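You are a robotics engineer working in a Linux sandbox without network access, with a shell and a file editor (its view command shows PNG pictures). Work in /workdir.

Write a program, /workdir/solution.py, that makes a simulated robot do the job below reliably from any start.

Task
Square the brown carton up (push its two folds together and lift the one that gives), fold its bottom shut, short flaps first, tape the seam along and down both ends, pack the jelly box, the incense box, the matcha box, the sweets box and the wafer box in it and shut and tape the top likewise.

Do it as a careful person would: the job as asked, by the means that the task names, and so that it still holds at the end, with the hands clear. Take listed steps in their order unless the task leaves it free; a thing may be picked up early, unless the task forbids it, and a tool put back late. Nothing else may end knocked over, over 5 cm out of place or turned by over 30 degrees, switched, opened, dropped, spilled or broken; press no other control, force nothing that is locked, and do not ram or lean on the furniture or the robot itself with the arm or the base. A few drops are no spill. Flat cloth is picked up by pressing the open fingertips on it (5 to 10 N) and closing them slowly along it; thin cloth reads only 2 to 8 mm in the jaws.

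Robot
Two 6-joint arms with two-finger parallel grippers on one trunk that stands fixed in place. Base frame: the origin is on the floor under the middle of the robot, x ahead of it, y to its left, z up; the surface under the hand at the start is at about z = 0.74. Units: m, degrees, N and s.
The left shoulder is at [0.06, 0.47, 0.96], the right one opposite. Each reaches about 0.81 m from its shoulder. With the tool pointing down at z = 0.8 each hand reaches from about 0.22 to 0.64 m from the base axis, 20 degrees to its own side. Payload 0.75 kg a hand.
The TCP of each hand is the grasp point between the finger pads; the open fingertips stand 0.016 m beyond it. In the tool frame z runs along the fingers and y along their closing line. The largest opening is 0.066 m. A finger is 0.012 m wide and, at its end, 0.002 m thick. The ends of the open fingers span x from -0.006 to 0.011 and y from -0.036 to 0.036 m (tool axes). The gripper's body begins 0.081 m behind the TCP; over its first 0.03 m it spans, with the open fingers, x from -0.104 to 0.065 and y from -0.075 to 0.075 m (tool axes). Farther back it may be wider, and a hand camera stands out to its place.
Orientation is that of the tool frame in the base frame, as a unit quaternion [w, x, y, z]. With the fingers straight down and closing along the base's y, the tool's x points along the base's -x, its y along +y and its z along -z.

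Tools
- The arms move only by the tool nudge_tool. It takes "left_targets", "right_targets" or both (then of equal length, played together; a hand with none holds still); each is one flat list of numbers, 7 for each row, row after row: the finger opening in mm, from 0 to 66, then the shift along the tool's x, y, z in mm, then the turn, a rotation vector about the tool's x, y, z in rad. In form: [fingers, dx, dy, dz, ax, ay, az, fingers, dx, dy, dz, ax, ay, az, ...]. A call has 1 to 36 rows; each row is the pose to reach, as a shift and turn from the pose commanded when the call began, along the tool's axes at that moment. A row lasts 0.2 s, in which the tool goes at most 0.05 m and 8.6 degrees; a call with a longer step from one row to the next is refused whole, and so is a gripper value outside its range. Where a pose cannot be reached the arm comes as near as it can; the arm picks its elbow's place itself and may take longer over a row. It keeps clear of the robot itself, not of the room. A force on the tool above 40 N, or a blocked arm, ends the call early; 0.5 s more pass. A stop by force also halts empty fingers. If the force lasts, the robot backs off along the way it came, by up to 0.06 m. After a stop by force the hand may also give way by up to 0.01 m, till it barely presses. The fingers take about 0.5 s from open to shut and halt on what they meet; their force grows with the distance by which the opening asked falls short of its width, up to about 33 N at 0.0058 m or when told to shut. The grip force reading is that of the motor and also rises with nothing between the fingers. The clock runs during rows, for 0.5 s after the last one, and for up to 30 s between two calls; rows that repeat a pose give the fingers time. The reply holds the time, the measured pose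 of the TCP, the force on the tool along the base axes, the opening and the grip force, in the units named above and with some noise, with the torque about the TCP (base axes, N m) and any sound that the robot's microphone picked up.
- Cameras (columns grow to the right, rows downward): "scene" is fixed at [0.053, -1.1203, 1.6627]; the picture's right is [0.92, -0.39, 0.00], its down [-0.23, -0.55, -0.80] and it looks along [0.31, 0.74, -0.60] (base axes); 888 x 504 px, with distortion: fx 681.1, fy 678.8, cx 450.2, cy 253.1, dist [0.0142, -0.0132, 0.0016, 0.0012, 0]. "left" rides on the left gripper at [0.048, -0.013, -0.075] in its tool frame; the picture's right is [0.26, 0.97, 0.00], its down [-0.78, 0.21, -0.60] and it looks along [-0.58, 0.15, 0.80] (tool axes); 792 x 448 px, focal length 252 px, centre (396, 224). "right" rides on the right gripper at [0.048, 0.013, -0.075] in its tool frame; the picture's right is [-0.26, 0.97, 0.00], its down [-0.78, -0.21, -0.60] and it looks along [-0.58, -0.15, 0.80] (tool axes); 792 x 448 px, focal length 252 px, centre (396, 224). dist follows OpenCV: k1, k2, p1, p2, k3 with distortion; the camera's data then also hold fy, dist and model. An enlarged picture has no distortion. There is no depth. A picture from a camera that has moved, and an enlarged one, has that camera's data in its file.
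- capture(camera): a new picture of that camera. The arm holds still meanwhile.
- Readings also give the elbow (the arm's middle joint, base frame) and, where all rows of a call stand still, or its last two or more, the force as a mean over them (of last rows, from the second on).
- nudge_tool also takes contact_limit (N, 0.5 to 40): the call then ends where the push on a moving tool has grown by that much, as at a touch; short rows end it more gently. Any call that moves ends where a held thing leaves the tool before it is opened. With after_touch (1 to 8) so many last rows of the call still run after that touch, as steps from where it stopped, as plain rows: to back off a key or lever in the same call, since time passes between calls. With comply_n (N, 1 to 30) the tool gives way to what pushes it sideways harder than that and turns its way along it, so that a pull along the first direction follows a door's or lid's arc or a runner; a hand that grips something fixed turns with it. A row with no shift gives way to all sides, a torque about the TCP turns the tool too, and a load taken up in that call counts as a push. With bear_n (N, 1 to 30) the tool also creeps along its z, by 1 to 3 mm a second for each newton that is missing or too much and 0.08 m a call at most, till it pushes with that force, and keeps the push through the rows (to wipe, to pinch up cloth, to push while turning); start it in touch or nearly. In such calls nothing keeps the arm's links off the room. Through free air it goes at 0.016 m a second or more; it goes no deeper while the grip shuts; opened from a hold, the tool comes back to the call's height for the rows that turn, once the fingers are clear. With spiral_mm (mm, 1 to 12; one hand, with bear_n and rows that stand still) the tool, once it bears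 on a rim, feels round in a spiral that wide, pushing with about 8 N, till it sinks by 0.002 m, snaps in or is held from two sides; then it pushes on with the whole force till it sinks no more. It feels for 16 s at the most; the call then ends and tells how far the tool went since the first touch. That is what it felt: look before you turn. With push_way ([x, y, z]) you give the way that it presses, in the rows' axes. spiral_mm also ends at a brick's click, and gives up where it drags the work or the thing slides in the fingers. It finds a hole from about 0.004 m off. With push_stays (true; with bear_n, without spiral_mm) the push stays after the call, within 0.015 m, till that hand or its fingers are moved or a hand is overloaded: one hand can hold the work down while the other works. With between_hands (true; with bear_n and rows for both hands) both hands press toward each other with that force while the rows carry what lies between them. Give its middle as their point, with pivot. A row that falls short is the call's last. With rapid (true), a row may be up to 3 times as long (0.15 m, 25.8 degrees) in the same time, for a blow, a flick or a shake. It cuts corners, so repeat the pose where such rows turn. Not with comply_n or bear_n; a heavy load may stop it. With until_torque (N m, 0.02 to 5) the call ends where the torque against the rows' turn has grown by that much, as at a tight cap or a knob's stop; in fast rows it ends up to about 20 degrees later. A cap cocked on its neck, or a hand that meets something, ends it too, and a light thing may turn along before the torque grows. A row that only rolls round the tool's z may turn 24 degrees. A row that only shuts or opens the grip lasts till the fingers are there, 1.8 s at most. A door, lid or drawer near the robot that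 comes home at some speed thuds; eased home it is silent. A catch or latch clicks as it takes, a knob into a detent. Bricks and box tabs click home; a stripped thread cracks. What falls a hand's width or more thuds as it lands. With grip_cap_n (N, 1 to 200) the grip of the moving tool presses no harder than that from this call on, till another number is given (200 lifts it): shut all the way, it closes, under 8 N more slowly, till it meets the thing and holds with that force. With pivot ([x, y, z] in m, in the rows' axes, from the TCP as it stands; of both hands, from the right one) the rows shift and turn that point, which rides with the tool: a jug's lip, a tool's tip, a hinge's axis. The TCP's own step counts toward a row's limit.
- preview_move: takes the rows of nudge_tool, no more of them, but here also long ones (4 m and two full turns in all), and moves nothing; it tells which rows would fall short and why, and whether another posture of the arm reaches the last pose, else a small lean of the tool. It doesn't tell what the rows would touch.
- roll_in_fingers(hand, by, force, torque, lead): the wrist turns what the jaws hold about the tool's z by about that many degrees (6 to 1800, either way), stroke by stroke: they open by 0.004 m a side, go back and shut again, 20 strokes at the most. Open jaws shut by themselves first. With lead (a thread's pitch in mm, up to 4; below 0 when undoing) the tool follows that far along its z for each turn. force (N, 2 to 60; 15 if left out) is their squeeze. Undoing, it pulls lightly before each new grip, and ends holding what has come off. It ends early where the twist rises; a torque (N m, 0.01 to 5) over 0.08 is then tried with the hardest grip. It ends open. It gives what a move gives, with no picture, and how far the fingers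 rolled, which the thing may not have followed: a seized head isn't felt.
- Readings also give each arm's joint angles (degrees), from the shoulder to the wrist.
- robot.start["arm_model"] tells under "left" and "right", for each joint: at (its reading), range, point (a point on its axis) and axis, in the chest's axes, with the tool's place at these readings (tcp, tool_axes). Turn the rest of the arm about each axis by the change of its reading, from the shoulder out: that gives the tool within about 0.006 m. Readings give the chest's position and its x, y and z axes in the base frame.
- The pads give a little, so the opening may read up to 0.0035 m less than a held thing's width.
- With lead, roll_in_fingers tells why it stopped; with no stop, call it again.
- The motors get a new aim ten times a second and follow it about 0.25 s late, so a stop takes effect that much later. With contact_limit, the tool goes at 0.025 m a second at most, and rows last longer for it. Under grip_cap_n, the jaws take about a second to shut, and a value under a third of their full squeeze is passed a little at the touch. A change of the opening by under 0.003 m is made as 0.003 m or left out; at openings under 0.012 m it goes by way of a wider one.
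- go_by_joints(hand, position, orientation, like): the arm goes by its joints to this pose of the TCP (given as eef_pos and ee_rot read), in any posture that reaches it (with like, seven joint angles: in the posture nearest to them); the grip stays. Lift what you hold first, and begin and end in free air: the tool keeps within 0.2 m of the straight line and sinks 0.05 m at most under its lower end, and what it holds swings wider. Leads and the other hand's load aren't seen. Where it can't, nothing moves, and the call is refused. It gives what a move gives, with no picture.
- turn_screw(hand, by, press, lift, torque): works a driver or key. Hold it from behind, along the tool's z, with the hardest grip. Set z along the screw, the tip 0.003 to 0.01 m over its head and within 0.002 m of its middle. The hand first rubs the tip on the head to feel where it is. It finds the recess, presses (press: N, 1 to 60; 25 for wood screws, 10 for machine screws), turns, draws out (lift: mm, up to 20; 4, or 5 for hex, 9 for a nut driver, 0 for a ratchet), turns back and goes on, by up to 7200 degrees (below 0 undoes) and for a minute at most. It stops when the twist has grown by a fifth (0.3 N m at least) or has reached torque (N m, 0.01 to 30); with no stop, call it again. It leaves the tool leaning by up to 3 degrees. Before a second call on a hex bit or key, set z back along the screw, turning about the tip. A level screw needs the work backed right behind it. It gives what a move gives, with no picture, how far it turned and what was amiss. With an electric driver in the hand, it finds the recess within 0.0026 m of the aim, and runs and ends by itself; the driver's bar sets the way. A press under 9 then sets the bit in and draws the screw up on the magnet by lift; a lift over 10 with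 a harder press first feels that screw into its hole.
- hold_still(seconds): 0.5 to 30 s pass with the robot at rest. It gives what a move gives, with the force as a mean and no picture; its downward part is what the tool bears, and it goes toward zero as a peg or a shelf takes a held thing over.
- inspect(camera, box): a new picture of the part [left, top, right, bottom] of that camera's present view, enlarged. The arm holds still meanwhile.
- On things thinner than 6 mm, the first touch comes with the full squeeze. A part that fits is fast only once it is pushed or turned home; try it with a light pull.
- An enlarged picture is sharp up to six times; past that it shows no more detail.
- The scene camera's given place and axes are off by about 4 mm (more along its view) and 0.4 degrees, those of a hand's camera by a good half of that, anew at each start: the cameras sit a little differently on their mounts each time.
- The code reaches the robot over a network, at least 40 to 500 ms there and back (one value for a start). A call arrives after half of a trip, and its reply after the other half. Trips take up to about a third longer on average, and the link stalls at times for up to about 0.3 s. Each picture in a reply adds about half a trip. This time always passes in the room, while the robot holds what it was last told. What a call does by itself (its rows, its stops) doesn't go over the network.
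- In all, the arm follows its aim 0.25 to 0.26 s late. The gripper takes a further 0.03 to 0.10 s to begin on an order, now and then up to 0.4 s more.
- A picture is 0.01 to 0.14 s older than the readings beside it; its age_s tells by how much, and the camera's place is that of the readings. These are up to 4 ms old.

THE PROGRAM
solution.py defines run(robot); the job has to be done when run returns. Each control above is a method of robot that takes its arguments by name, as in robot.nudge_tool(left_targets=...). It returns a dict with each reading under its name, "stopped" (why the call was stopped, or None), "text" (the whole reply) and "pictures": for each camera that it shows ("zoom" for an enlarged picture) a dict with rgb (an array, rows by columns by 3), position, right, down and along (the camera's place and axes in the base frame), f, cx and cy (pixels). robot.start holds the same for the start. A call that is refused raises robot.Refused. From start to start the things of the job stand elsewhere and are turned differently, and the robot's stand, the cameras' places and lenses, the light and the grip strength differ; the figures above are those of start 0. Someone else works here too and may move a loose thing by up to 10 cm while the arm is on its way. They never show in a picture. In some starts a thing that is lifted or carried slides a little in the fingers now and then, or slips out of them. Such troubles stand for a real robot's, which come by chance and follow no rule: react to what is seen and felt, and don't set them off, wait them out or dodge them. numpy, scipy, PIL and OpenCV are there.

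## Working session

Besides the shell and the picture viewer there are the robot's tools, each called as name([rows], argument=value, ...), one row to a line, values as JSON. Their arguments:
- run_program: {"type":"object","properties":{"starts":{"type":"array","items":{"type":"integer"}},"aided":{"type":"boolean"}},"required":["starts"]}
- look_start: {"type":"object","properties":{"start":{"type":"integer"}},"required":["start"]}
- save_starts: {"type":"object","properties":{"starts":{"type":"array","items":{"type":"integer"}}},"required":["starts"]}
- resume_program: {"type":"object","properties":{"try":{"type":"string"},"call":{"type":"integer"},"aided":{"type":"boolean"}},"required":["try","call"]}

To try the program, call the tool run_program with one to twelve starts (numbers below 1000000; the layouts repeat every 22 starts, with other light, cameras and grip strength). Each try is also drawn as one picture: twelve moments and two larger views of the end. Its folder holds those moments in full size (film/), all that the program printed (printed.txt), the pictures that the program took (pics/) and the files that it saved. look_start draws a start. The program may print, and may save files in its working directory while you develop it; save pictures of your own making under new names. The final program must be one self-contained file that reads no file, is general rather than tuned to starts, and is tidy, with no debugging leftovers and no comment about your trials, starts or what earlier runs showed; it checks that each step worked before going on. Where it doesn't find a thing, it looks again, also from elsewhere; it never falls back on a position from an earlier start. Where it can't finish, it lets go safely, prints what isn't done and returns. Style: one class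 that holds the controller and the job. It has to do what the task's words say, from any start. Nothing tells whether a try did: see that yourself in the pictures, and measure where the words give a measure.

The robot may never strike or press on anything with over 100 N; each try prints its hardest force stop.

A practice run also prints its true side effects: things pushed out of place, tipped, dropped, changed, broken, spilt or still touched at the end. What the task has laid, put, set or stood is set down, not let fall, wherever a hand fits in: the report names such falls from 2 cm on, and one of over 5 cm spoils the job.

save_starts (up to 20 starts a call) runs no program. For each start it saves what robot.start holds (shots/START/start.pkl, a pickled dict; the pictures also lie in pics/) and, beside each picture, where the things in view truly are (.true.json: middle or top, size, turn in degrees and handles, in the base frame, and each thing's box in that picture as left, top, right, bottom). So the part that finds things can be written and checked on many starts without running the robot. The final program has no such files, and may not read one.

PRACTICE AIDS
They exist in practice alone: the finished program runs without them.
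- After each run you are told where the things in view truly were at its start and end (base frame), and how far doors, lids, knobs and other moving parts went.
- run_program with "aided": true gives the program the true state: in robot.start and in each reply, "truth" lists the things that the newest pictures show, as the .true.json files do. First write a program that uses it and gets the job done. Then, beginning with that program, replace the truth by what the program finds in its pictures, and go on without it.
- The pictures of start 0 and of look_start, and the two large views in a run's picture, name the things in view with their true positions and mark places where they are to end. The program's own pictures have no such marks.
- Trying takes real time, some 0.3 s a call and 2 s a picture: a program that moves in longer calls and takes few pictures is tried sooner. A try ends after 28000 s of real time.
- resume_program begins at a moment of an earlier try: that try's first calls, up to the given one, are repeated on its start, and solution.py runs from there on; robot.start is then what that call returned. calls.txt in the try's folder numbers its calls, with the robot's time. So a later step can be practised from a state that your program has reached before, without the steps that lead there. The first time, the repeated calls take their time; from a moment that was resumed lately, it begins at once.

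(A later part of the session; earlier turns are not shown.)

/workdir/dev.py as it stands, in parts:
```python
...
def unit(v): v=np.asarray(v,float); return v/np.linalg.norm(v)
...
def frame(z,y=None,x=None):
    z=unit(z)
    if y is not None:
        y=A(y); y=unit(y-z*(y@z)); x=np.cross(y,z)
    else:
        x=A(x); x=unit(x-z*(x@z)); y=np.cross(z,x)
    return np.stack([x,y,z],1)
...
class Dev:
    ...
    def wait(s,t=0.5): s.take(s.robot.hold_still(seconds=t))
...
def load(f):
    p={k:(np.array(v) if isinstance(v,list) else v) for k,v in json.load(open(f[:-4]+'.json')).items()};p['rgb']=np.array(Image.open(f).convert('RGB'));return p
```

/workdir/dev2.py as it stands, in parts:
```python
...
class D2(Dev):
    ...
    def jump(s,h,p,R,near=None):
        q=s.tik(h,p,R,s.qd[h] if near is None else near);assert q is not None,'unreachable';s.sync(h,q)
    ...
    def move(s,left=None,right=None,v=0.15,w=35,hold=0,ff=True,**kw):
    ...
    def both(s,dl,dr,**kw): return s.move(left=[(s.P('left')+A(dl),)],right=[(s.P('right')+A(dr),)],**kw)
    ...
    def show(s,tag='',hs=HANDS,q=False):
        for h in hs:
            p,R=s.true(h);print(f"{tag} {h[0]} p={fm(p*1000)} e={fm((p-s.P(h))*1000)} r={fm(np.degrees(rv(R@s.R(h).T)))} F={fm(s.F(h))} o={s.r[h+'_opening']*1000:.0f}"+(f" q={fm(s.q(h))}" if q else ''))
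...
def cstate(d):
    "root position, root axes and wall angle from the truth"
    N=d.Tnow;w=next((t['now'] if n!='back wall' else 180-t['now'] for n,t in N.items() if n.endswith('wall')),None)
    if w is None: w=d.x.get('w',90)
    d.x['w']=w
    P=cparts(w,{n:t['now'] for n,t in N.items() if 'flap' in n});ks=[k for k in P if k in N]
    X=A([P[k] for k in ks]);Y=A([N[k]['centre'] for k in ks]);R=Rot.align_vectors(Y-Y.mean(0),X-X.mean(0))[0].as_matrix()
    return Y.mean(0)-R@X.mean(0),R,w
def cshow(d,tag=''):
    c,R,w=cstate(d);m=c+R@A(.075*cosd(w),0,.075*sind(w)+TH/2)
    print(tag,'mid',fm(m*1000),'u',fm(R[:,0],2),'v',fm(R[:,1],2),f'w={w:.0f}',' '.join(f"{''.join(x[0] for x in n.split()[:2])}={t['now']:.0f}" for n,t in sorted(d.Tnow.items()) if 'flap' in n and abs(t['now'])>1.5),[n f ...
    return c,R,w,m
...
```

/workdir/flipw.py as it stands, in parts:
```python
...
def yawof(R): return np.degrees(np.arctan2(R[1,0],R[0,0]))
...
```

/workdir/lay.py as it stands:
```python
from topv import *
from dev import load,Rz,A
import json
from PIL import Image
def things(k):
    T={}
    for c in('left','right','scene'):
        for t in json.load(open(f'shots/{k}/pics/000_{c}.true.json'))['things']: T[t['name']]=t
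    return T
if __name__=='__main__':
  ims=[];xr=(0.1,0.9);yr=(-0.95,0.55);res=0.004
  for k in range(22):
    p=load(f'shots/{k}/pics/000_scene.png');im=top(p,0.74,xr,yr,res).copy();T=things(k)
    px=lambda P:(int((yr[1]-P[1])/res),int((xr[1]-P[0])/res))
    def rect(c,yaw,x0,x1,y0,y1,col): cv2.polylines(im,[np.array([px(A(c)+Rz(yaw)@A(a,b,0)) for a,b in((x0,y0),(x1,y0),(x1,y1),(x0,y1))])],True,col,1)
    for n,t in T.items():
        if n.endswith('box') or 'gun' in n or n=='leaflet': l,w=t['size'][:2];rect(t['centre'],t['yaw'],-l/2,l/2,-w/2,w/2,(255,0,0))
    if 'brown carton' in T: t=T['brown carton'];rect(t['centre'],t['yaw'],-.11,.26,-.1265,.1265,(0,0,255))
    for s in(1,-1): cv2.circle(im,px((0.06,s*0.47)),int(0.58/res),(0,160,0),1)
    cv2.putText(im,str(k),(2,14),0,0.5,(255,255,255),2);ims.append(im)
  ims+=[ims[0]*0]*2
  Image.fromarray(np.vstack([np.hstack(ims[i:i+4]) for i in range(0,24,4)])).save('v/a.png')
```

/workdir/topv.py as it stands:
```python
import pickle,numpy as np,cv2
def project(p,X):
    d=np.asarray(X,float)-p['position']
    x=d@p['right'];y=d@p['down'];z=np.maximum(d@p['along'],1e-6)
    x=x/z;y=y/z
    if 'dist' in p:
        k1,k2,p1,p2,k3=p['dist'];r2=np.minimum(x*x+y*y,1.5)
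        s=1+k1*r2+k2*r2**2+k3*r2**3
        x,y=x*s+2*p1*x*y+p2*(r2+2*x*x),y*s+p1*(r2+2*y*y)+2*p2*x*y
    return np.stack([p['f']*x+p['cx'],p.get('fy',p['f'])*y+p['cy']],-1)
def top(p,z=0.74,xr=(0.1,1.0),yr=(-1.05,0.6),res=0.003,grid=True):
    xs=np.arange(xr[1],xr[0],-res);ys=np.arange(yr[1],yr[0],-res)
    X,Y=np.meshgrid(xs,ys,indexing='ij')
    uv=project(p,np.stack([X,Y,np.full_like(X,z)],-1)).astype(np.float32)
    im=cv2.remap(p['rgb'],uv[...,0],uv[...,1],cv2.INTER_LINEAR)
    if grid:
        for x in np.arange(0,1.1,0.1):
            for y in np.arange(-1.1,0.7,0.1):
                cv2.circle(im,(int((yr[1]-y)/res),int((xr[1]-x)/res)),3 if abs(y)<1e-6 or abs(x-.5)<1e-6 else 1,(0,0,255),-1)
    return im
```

View /workdir/v/a.png

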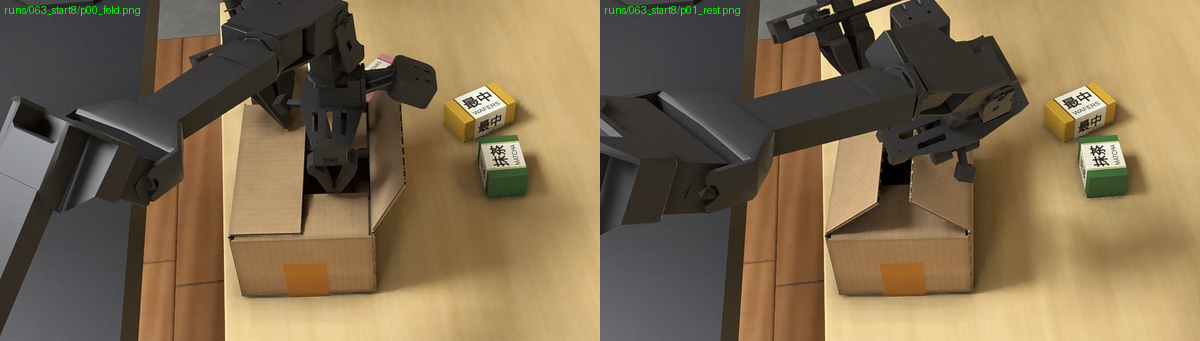

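```bash
cd /workdir
cat an2.py; cat an3.py; cat runs/008_start8/solution.py; python3 - <<'E'
import pickle
s=pickle.load(open('/workdir/shots/0/start.pkl','rb'))
print(s.keys());print({k:v for k,v in s['pictures']['left'].items() if k!='rgb'});print(s['arm_model']['left'])
E
```

```text
from dev import *
import pickle,itertools
from scipy.optimize import least_squares
from scipy.ndimage import map_coordinates,gaussian_filter1d
def outline():
    zl=lambda x:0.7473+(x+0.11)/0.15*0.0052
    S=[]
    for s in (1,-1):
        S+=[((-.10,s*.1215,zl(-.1)),(.03,s*.1215,zl(.03)),(0,s,0)),((.05,s*.1265,.7525),(.25,s*.1265,.7525),(0,s,0)),
            ((-.106,s*.055,zl(-.106)),(-.106,s*.115,zl(-.106)),(-1,0,0)),((.257,s*.056,.7525),(.257,s*.12,.7525),(1,0,0)),
            ((.0365,s*.055,zl(.036)),(.0365,s*.115,zl(.036)),(1,0,0)),((.043,s*.056,.7525),(.043,s*.115,.7525),(-1,0,0))]
    S+=[((-.11,-.04,.7473),(-.11,.04,.7473),(-1,0,0)),((.26,-.045,.7525),(.26,.045,.7525),(1,0,0))]
    P=[];T=[];N=[];K=[]
    for k,(a,b,n) in enumerate(S):
        a,b=A(a),A(b);m=int(np.linalg.norm(b-a)/0.005)
        P+=list(np.linspace(a,b,m));T+=[unit(b-a)]*m;N+=[n]*m;K+=[k<12 and k%6>=4]*m
    return A(P),A(T),A(N),np.array(K)
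def moved(p,x,c):
    R=Rot.from_rotvec(x[:3]).as_matrix()
    return dict(p,position=c+R@(p['position']-c)+x[3:],right=R@p['right'],down=R@p['down'],along=R@p['along'])
def samp(im,uv):
    sh=uv.shape[:-1];uv=uv.reshape(-1,1,2).astype(np.float32)-0.5
    out=[cv2.remap(im,uv[k:k+30000],None,cv2.INTER_LINEAR,borderMode=cv2.BORDER_CONSTANT,borderValue=(np.nan,)*4) for k in range(0,len(uv),30000)]
    return np.concatenate(out).reshape(sh+im.shape[2:])
def fitcam(p,tcp,mask,P,T,N,K):
    lg=np.log(p['rgb'].astype(np.float32)+8)
    f=cv2.GaussianBlur(0.45*(lg[...,0]-lg[...,1])-0.9*(lg[...,1]-lg[...,2]),(0,0),1.5);f[mask]=np.nan
    lg[mask]=np.nan
    best=(-9,None);Pi=(P-N*0.008)[~K][::3];Po=(P+N*0.01)[~K][::3]
    C=np.stack([p['right'],p['down'],p['along']],1)
    for a in itertools.product(np.arange(-7,7.1,1.),np.arange(-7,7.1,1.),np.arange(-6,6.1,2.)):
        x=np.r_[C@np.radians(a),0,0,0];q=moved(p,x,tcp)
        dd=samp(f,project(q,Pi))-samp(f,project(q,Po))
        sc=np.nansum(np.where(dd>0.35,0,np.clip(dd,-.1,.12)))
        if sc>best[0]: best=(sc,x)
    x=best[1]
    for W in (9,6,4,3,2.5):
        q=moved(p,x,tcp);uv=project(q,P);t=project(q,P+T*1e-3)-uv;t/=np.linalg.norm(t,axis=1)[:,None]
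        n=np.c_[-t[:,1],t[:,0]];n*=np.sign(np.sum(n*(project(q,P+N*1e-3)-uv),1))[:,None]
        o=np.arange(-W-1,W+1.01,0.5)
        pr=sum(samp(lg,uv[:,None]+n[:,None]*o[None,:,None]+t[:,None]*k) for k in(-1.5,0,1.5))/3
        ok=np.isfinite(pr).all((1,2));pr=np.nan_to_num(pr)
        g=np.linalg.norm(gaussian_filter1d(pr,1.0,axis=1,order=1,mode='nearest'),axis=2)*2
        pk=(g[:,1:-1]>g[:,:-2])&(g[:,1:-1]>=g[:,2:])&(g[:,1:-1]>np.maximum(0.05,0.3*g.max(1))[:,None])
        ok&=pk.any(1);i=pk.argmax(1)+1;r=np.arange(len(i))
        sub=0.5*(g[r,i-1]-g[r,i+1])/(g[r,i-1]-2*g[r,i]+g[r,i+1]-1e-9)
        tg=uv+n*(o[i]+sub*0.5)[:,None]
        fun=lambda x:np.r_[np.sum((project(moved(p,x,tcp),P[ok])-tg[ok])*n[ok],1),x[3:]/0.01]
        s=least_squares(fun,x,loss='cauchy',f_scale=W/6,x_scale=[.01]*3+[.003]*3);x=s.x
    cov=np.linalg.inv(s.jac.T@s.jac)
    return x,int((np.abs(s.fun[:-3])<0.8).sum()),ok.sum(),cov,tg[ok]
if __name__=='__main__':
    import sys
    L=pickle.load(open(sys.argv[1]+'/log.pkl','rb'))
    P,T,N,K=outline();R=Rz(float(sys.argv[4]));P=P@R.T+[float(sys.argv[2]),float(sys.argv[3]),0];T=T@R.T;N=N@R.T
    ims=[]
    for h in HANDS:
        mask=cv2.dilate((np.percentile([l['pic']['rgb'].max(-1) for l in L if l['h']==h],80,axis=0)<95).astype(np.uint8),np.ones((7,7)))>0
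        for l in L:
            if l['h']!=h: continue
            tcp=A(l['r'][h+'_eef_pos']);Rt=q2R(l['r'][h+'_ee_rot'])
            x,n,m,cov,tg=fitcam(l['pic'],tcp,mask,P,T,N,K);l['x']=x;l['n']=n;l['m']=m;l['cov']=cov
            print(h[0],fm(l['qc']),'|',n,m,'rot tool',fm(np.degrees(Rt.T@x[:3]),1),'pos',fm(x[3:]*1000),'tool',fm(Rt.T@x[3:]*1000))
            im=l['pic']['rgb'].copy()
            for u in project(moved(l['pic'],x,tcp),P): cv2.circle(im,(int(u[0]),int(u[1])),1,(0,0,255),-1)
            ims.append(im[:300,150:650])
    for l in L: l['pic'].pop('rgb')
    pickle.dump(L,open(sys.argv[1]+'/fit.pkl','wb'))
    Image.fromarray(np.vstack([np.hstack(ims[k:k+3]) for k in (0,3,28,31)])).save('v/a.png')
from dev import *
import pickle,sys
from scipy.optimize import least_squares
L=pickle.load(open(sys.argv[1]+'/fit.pkl','rb'))
def grav(h,q):
    p,R,e,w=fk(h,q,True);J=jac(h,q)
    ax=J[3:].T;org=[SH[h],SH[h],e,w,w,w]
    ms=[(0.8,(SH[h]+e)/2,1),(0.8,(e+w)/2,2),(0.9,w+R@A(-0.01,0,0.08),5)]
    return A([sum(m*np.cross(c-org[j],[0,0,-9.81])@ax[j] for m,c,k in ms if k>=j) for j in range(6)])
for h in HANDS:
    D=[l for l in L if l['h']==h and l['n']/l['m']>0.68 and np.linalg.norm(l['x'][3:])<0.018]
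    Q=[np.delete(A(l['r'][h+'_joint angles']),2) for l in D];G=[grav(h,q) for q in Q]
    E=[np.sign(l['qc']-ik(h,*l['prev'],l['qc'])) for l in D]
    for use in ['o','oc','ocb','ocg','ocbg','ocbgl','ocbge','ocs','ocbs']:
        def res(x,pr=True):
            out=[]
            for l,q,g,e in zip(D,Q,G,E):
                p0,R0=fk(h,q);p,R=fk(h,q+x[:6]+('g' in use)*x[18:24]*g+('e' in use)*x[24:30]*e+('s' in use)*(x[30:36]*sind(q)+x[36:42]*cosd(q)))
                if 'l' in use:
                    _,_,el,w=fk(h,q,True);p=p+x[42]*unit(el-SH[h])/1000+x[43]*unit(w-el)/1000
                if 'c' in use: p=p+R@x[9:12]/1000;R=R@Rot.from_rotvec(np.radians(x[6:9])).as_matrix()
                if 'b' in use: B=Rot.from_rotvec(np.radians(x[12:15])).as_matrix();p=SH[h]+B@(p-SH[h])+x[15:18]/1000;R=B@R
                dx=np.r_[rv(R@R0.T),p-p0]-l['x']
                out.append(np.linalg.cholesky(np.linalg.inv(l['cov']*0.3**2*6+np.diag([1e-6]*3+[1e-7]*3))).T@dx if pr else dx)
            return np.r_[np.ravel(out),x*0.1] if pr else A(out)
        s=least_squares(res,np.zeros(44),loss='soft_l1');r=res(s.x,False);x=s.x
        print(h,use,len(D),'cost %.0f'%s.cost,'rot',fm(np.degrees(np.median(abs(r[:,:3]),0))*1.48,2),'pos',fm(np.median(abs(r[:,3:]),0)*1480,1),'|o',fm(x[:6],1),'|c',fm(x[6:12],1),'|b',fm(x[12:18],1) if 'b' in use else '','|g',fm(x[18:24],2) if 'g' in use else '',fm(x[24:30],2) if 'e' in use else '',fm(x[30:42],1) if 's' in use else '',fm(x[42:],1) if 'l' in use else '')
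import sys;sys.path.insert(0,'/workdir')
from dev import *
import pickle
def run(robot):
    d=Dev(robot);rng=np.random.default_rng(1)
    c=A(0.416,-0.202,0.75);log=[]
    park={'left':A(0,-20,110,0,80,0),'right':A(-25,-20,110,0,80,0)}
    def safe(h,p,R):
        pts=[p+R@x for x in ([0,0,0.02],[-.11,0,-.1],[.07,.08,-.08],[.07,-.08,-.08],[0,0,-.2])]
        return all(x[2]>0.82 and 0.2<x[0]<0.68 for x in pts)
    for h in HANDS:
        d.joints(h,*fk(h,park[h]),like=park[h])
    for h in ('right','left'):
        q0=park[h];n=0
        while n<28:
            q=A(rng.uniform(-15,75),rng.uniform(-30,55),rng.uniform(30,135),rng.uniform(-100,100),rng.uniform(20,110),rng.uniform(-160,160))
            p,R=fk(h,q);cam=handcam(h,p,R);uv=project(cam,c);dist=np.linalg.norm(cam['position']-c)
            if abs(uv[0]-396)>90 or abs(uv[1]-110)>50 or not 0.27<dist<0.5 or cam['position'][2]<0.93: continue
            path=jpath(h,q0,q)
            if not all(safe(h,*x) for x in path[3:]): continue
            d.move(**{h:path},v=0.24,w=42,hold=2);q0=q;n+=1
            pic=d.robot.capture(camera=h)['pictures'][h]
            log.append(dict(h=h,qc=q,r={k:v for k,v in d.r.items() if k not in('text','truth','pictures')},pic=pic,prev=path[max(-3,-len(path))]))
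        d.joints(h,*fk(h,park[h]),like=park[h])
    pickle.dump(log,open('log.pkl','wb'))
    d.pic('s')
dict_keys(['stopped', 'text', 'clock', 'left_eef_pos', 'left_ee_rot', 'left_ft_force', 'left_moment', 'left_opening', 'left_grip_force', 'left_joint angles', 'left_elbow', 'right_eef_pos', 'right_ee_rot', 'right_ft_force', 'right_moment', 'right_opening', 'right_grip_force', 'right_joint angles', 'right_elbow', 'chest position', 'chest axes', 'pictures', 'arm_model'])
{'position': array([0.2413, 0.0239, 1.1239]), 'right': array([-0.2544,  0.967 ,  0.0137]), 'down': array([0.7798, 0.1967, 0.5943]), 'along': array([ 0.5719,  0.162 , -0.8042]), 'f': 252.2, 'cx': 396.0, 'cy': 224.0, 'age_s': 0.043}
{'at': [62.19, 28.68, 0.0, 51.08, 0.02, 101.02, 62.09], 'range': [[-175.0, 175.0], [-104.0, 70.0], [0.0, 0.0], [2.0, 178.0], [-175.0, 175.0], [-105.0, 126.0], [-175.0, 175.0]], 'point': [[0.06, 0.47, -0.048], [0.06, 0.47, 0.0], [0.06, 0.47, 0.0], [0.1515, 0.2964, 0.2346], [0.2434, 0.1224, 0.2702], [0.2893, 0.0353, 0.2879], [0.2886, 0.0366, 0.1832]], 'axis': [[0.0, 0.0, -1.0], [0.8845, 0.4666, 0.0], [0.0, 0.0, 0.0], [0.8845, 0.4666, 0.0], [-0.4591, 0.8704, -0.1777], [0.8845, 0.4665, -0.0004], [0.0067, -0.0119, 0.9999]], 'slides': [False, False, False, False, False, False, False], 'tcp': [0.288, 0.0377, 0.0882], 'tool_axes': [[-1.0, 0.001, 0.006], [0.0011, 0.9999, 0.0119], [-0.0059, 0.0119, -0.9999]]}
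```

```bash
cd /workdir; python3 - <<'E'
from lay import *
for k in range(22):
    g=[things(j).get('red tape gun') for j in(k,k+22) if j<40];g=[x for x in g if x]
    T=things(k);T.update(things(k+22) if k+22<40 else {})
    c=T.get('brown carton')
    print(k,'C',c and (c['centre'][:2],c['yaw']),'G',g and (g[0]['handles'][0][:2],g[0]['yaw']),' '.join(f"{n[0]}({t['centre'][0]:.2f},{t['centre'][1]:.2f},{t['yaw']%180:.0f})" for n,t in T.items() if n.endswith('box')))
E
```

```text
0 C ([0.373, -0.259], -17.0) G ([0.351, -0.579], 0.0) j(0.39,0.20,83) i(0.49,0.07,170) m(0.40,-0.03,94) s(0.31,0.08,28) w(0.54,0.20,32)
1 C ([0.533, -0.286], -90.0) G [] j(0.30,0.05,47) i(0.42,-0.06,102) m(0.61,-0.10,85) s(0.29,-0.07,171) w(0.51,0.04,106)
2 C ([0.406, -0.371], -95.0) G [] j(0.28,-0.03,46) i(0.59,-0.16,91) m(0.40,-0.06,103) s(0.38,0.09,37) w(0.32,-0.17,101)
3 C ([0.408, -0.318], -57.0) G ([0.327, -0.741], 6.0) j(0.27,-0.05,106) i(0.41,-0.11,37) m(0.38,0.00,25) s(0.63,-0.25,159) w(0.54,-0.03,125)
4 C ([0.395, -0.304], -76.0) G [] j(0.38,-0.03,47) i(0.35,0.12,8) m(0.64,-0.07,114) s(0.50,-0.03,124) w(0.60,0.13,1)
5 C ([0.5, -0.148], -90.0) G [] j(0.42,0.22,87) i(0.67,0.16,88) m(0.34,0.09,6) s(0.55,0.24,40) w(0.53,0.04,86)
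6 C ([0.478, -0.158], -92.0) G [] j(0.34,0.07,73) i(0.57,0.14,156) m(0.51,0.03,83) s(0.46,0.16,145) w(0.62,0.25,95)
7 C ([0.448, -0.273], -87.0) G [] j(0.26,-0.04,90) i(0.35,-0.03,145) m(0.60,-0.06,179) s(0.43,0.13,114) w(0.56,0.11,0)
8 C ([0.426, -0.128], -98.0) G [] j(0.35,0.07,97) i(0.43,0.10,88) m(0.62,0.04,87) s(0.49,0.24,49) w(0.62,0.15,24)
9 C ([0.46, -0.246], -61.0) G ([0.389, -0.629], 4.0) j(0.47,0.13,143) i(0.44,-0.02,25) m(0.62,-0.15,122) s(0.34,0.10,9) w(0.63,0.11,113)
10 C ([0.498, -0.151], -97.0) G [] j(0.38,0.13,178) i(0.54,0.04,64) m(0.68,0.13,107) s(0.65,0.25,43) w(0.55,0.13,178)
11 C ([0.427, -0.265], -119.0) G [] j(0.45,0.07,111) i(0.58,-0.09,100) m(0.45,-0.06,149) s(0.30,0.09,66) w(0.28,-0.02,15)
12 C ([0.458, -0.192], -92.0) G [] j(0.42,0.19,130) i(0.37,0.02,104) m(0.46,0.04,137) s(0.55,-0.03,92) w(0.56,0.19,15)
13 C ([0.449, -0.159], -80.0) G [] j(0.34,0.11,77) i(0.51,0.12,34) m(0.62,-0.05,153) s(0.47,0.24,141) w(0.68,0.13,61)
14 C ([0.42, -0.18], -26.0) G [] j(0.44,0.27,109) i(0.45,0.11,65) m(0.54,0.00,89) s(0.34,0.06,96) w(0.63,0.10,83)
15 C ([0.5, -0.251], -110.0) G ([0.523, -0.572], -7.0) j(0.36,0.07,101) i(0.45,0.03,68) m(0.56,0.21,2) s(0.53,0.07,82) w(0.57,-0.06,12)
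16 C None G [] j(0.35,0.12,69) i(0.32,-0.09,41) m(0.63,0.08,175) s(0.41,-0.03,86) w(0.50,0.19,53)
17 C ([0.457, -0.268], -83.0) G [] j(0.37,0.12,164) i(0.35,-0.04,63) m(0.56,-0.02,17) s(0.59,0.11,18) w(0.46,-0.05,74)
18 C ([0.39, -0.235], -85.0) G [] j(0.33,0.03,118) i(0.43,0.04,82) m(0.53,-0.04,0) s(0.49,0.17,122) w(0.61,-0.17,169)
19 C None G ([0.415, -0.525], 5.0) j(0.31,0.02,4) i(0.45,0.24,105) m(0.37,0.10,96) s(0.47,0.06,151) w(0.61,0.06,171)
20 C ([0.456, -0.223], -79.0) G [] j(0.52,0.10,73) i(0.29,-0.07,33) m(0.57,0.24,86) s(0.43,0.02,81) w(0.37,0.12,175)
21 C ([0.441, -0.224], -60.0) G [] j(0.39,0.05,77) i(0.49,0.03,143) m(0.40,0.21,65) s(0.60,0.14,133) w(0.59,-0.09,105)
```

```bash
cd /workdir; cat > solution.py <<'E'
import sys;sys.path.insert(0,'/workdir')
from flipw import *
def run(robot):
    d=D2(robot,state='018:near');d.wait();h='left';print(d.r.get('pictures',{}).keys())
    d.both(0.15*Z,0.15*Z);print(d.r.get('pictures',{}).keys())
    def box(n): d.pic('x');d.wait();t=d.T[n+' box'];print(n,t['centre'],t['yaw'],t['tilt']);return t
    for n,t,o in(('wafer',45,0),('matcha',52,24)):
        b=box(n);c=A(b['centre'])+Z*b['size'][2]/2;a=unit((c-SH[h])*A(1,1,0));G=frame(a*sind(t)-Z*cosd(t),x=-a);p=c-G@A(0.008,0,0.016)
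        d.op[h]=o;d.jump(h,p+0.06*Z-0.03*a,G,near=A(30,40,60,0,40,0));d.move(left=[(p+0.01*Z,),(p-0.006*Z,)],v=0.05);d.show('',[h]);d.rel(h,-0.06*a,v=0.05);d.show('',[h]);d.rel(h,0.06*Z);box(n)
    h='right';c,R,w,m=cshow(d);u=R[:,0];g=c+0.075*u;g[2]=0.7525;G=frame(-Z,y=u);G=G if G[0,0]<0 else G@FLIP;p=g+0.016*Z
    d.op[h]=66;d.jump(h,p+0.06*Z,G,near=A(30,20,90,0,70,0));d.move(right=[(p+0.01*Z,),(p-0.008*Z,)],v=0.05);d.show('',[h])
    for dp,a in((A(0.04,0,0),0),(A(0,-0.04,0),0),(A(0,0,0),25),(A(-0.04,0.04,0),-25)):
        d.go(h,d.P(h)+dp,Rz(a)@d.R(h),v=0.05,w=15);c,R,w=cstate(d);print(dp,a,fm((c+0.075*R[:,0]-g)*1000),f'{yawof(R):.1f}');d.show('',[h])
    d.rel(h,0.1*Z)
E
```

```text
(no output)
```

resume_program(try="018_start8", call=17, aided=true)

```text
start 8: the program ran to its end; ended at 76 s after 25 calls; force stops 0; side effects: none; picture: runs/064_start8/film.png
truly, at the start (base frame, m): brown carton middle [0.426, -0.128, 0.742], turned -98.0 degrees; jelly box middle [0.347, 0.07, 0.756], turned -83.0 degrees; brown carton inside top [0.382, -0.122, 0.818], turned -98.0 degrees; incense box middle [0.429, 0.1, 0.754], turned -92.0 degrees; matcha box middle [0.618, 0.038, 0.759], turned 87.0 degrees; sweets box middle [0.495, 0.241, 0.756], turned -131.0 degrees; wafer box middle [0.618, 0.15, 0.758], turned 24.0 degrees; brown carton left bottom flap middle [0.347, -0.081, 0.748], turned to 0.0 degrees (shut 90.0, open 0.0); brown carton front bottom flap middle [0.338, -0.116, 0.742], turned to 0.0 degrees (shut 90.0, open 0.0); brown carton left wall middle [0.431, -0.094, 0.748], turned to 2.0 degrees (shut 90.0, open 0.0); brown carton back bottom flap middle [0.316, -0.264, 0.751], turned to 0.0 degrees (shut 90.0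, open 0.0); brown carton back wall middle [0.404, -0.277, 0.751], turned to 178.0 degrees (shut 90.0, open 0.0); brown carton right bottom flap middle [0.315, -0.299, 0.744], turned to -0.0 degrees (shut 90.0, open 0.0); brown carton left top flap middle [0.515, -0.106, 0.748], turned to 0.0 degrees (shut 90.0, open 0.0); brown carton front top flap middle [0.514, -0.141, 0.742], turned to 0.0 degrees (shut 90.0, open 0.0); brown carton right wall middle [0.399, -0.312, 0.744], turned to 2.0 degrees (shut 90.0, open 0.0)
truly, at the end (base frame, m): brown carton middle [0.451, -0.133, 0.742], turned -109.0 degrees; jelly box middle [0.332, 0.251, 0.756], turned -90.0 degrees; brown carton inside top [0.409, -0.118, 0.818], turned -109.0 degrees; incense box middle [0.412, 0.27, 0.754], turned -90.0 degrees; matcha box middle [0.617, 0.039, 0.759], turned 88.0 degrees; sweets box middle [0.495, 0.241, 0.756], turned -131.0 degrees; wafer box middle [0.618, 0.15, 0.758], turned 24.0 degrees; brown carton back wall middle [0.402, -0.275, 0.751], turned to 178.0 degrees (shut 90.0, open 0.0); brown carton back bottom flap middle [0.318, -0.246, 0.751], turned to 0.0 degrees (shut 90.0, open 0.0); brown carton right wall middle [0.391, -0.308, 0.744], turned to 2.0 degrees (shut 90.0, open 0.0); brown carton left wall middle [0.462, -0.1, 0.748], turned to 2.0 degrees (shut 90.0, open 0.0); brown carton front bottom flap middle [0.367, -0.104, 0.742], turned to 0.0 degrees (shut 90.0, open 0.0); brown carton back top flap middle [0.486, -0.304, 0.751], turned to 0.0 degrees (shut 90.0, open 0.0); brown carton right bottom flap middle [0.31, -0.28, 0.744], turned to -0.0 degrees (shut 90.0, open 0.0); brown carton front top flap middle [0.535, -0.162, 0.742], turned to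 0.0 degrees (shut 90.0, open 0.0); brown carton left bottom flap middle [0.382, -0.072, 0.748], turned to 0.0 degrees (shut 90.0, open 0.0)
truly, parts that move: brown carton left bottom flap turns from 90 (shut) to 0 (open) degrees: 0 at the start, 0 to 0 on the way, 0 at the end; brown carton front bottom flap turns from 90 (shut) to 0 (open) degrees: 0 at the start, 0 to 0 on the way, 0 at the end; brown carton left wall turns from 90 (shut) to 0 (open) degrees: 2 at the start, 2 to 2 on the way, 2 at the end; brown carton back bottom flap turns from 90 (shut) to 0 (open) degrees: 0 at the start, 0 to 0 on the way, 0 at the end; brown carton back wall turns from 90 (shut) to 0 (open) degrees: 178 at the start, 178 to 178 on the way, 178 at the end; brown carton right bottom flap turns from 90 (shut) to 0 (open) degrees: -0 at the start, -0 to -0 on the way, -0 at the end; brown carton left top flap turns from 90 (shut) to 0 (open) degrees: 0 at the start, 0 to 0 on the way, 0 at the end; brown carton front top flap turns from 90 (shut) to 0 (open) degrees: 0 at the start, 0 to 0 on the way, 0 at the end
dict_keys([])
dict_keys([])
wafer [0.618, 0.15, 0.758] 24.0 0
 l p=615,152,793 e=2,-0,6 r=-0,-1,0 F=-12,8,7 o=0
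 l p=561,183,782 e=-0,0,-5 r=0,0,-0 F=11,-7,-8 o=0
wafer [0.618, 0.15, 0.758] 24.0 0
matcha [0.618, 0.038, 0.759] 87.0 0
 l p=613,41,795 e=1,-2,7 r=-0,-1,0 F=-14,12,6 o=24
 l p=563,78,782 e=-1,-1,-6 r=0,0,-0 F=13,-11,-8 o=24
matcha [0.617, 0.039, 0.759] 88.0 0
 mid 415,-203,746 u -0.15,-0.99,-0.00 v 0.99,-0.15,-0.00 w=2  
 r p=416,-202,769 e=1,0,9 r=0,-0,0 F=2,-0,20 o=66
[0.04 0.   0.  ] 0 38,5,-11 -98.5
 r p=454,-198,770 e=-1,5,9 r=0,-0,-0 F=-16,-7,13 o=66
[ 0.   -0.04  0.  ] 0 43,-33,-10 -98.1
 r p=458,-236,770 e=3,7,9 r=1,-1,0 F=12,10,3 o=65
[0. 0. 0.] 25 50,-36,-11 -95.6
 r p=457,-240,770 e=2,3,9 r=1,-1,-0 F=-2,1,2 o=66
[-0.04  0.04  0.  ] -25 13,-1,-11 -108.8
 r p=423,-203,770 e=8,-1,9 r=0,-1,0 F=13,4,6 o=66
```

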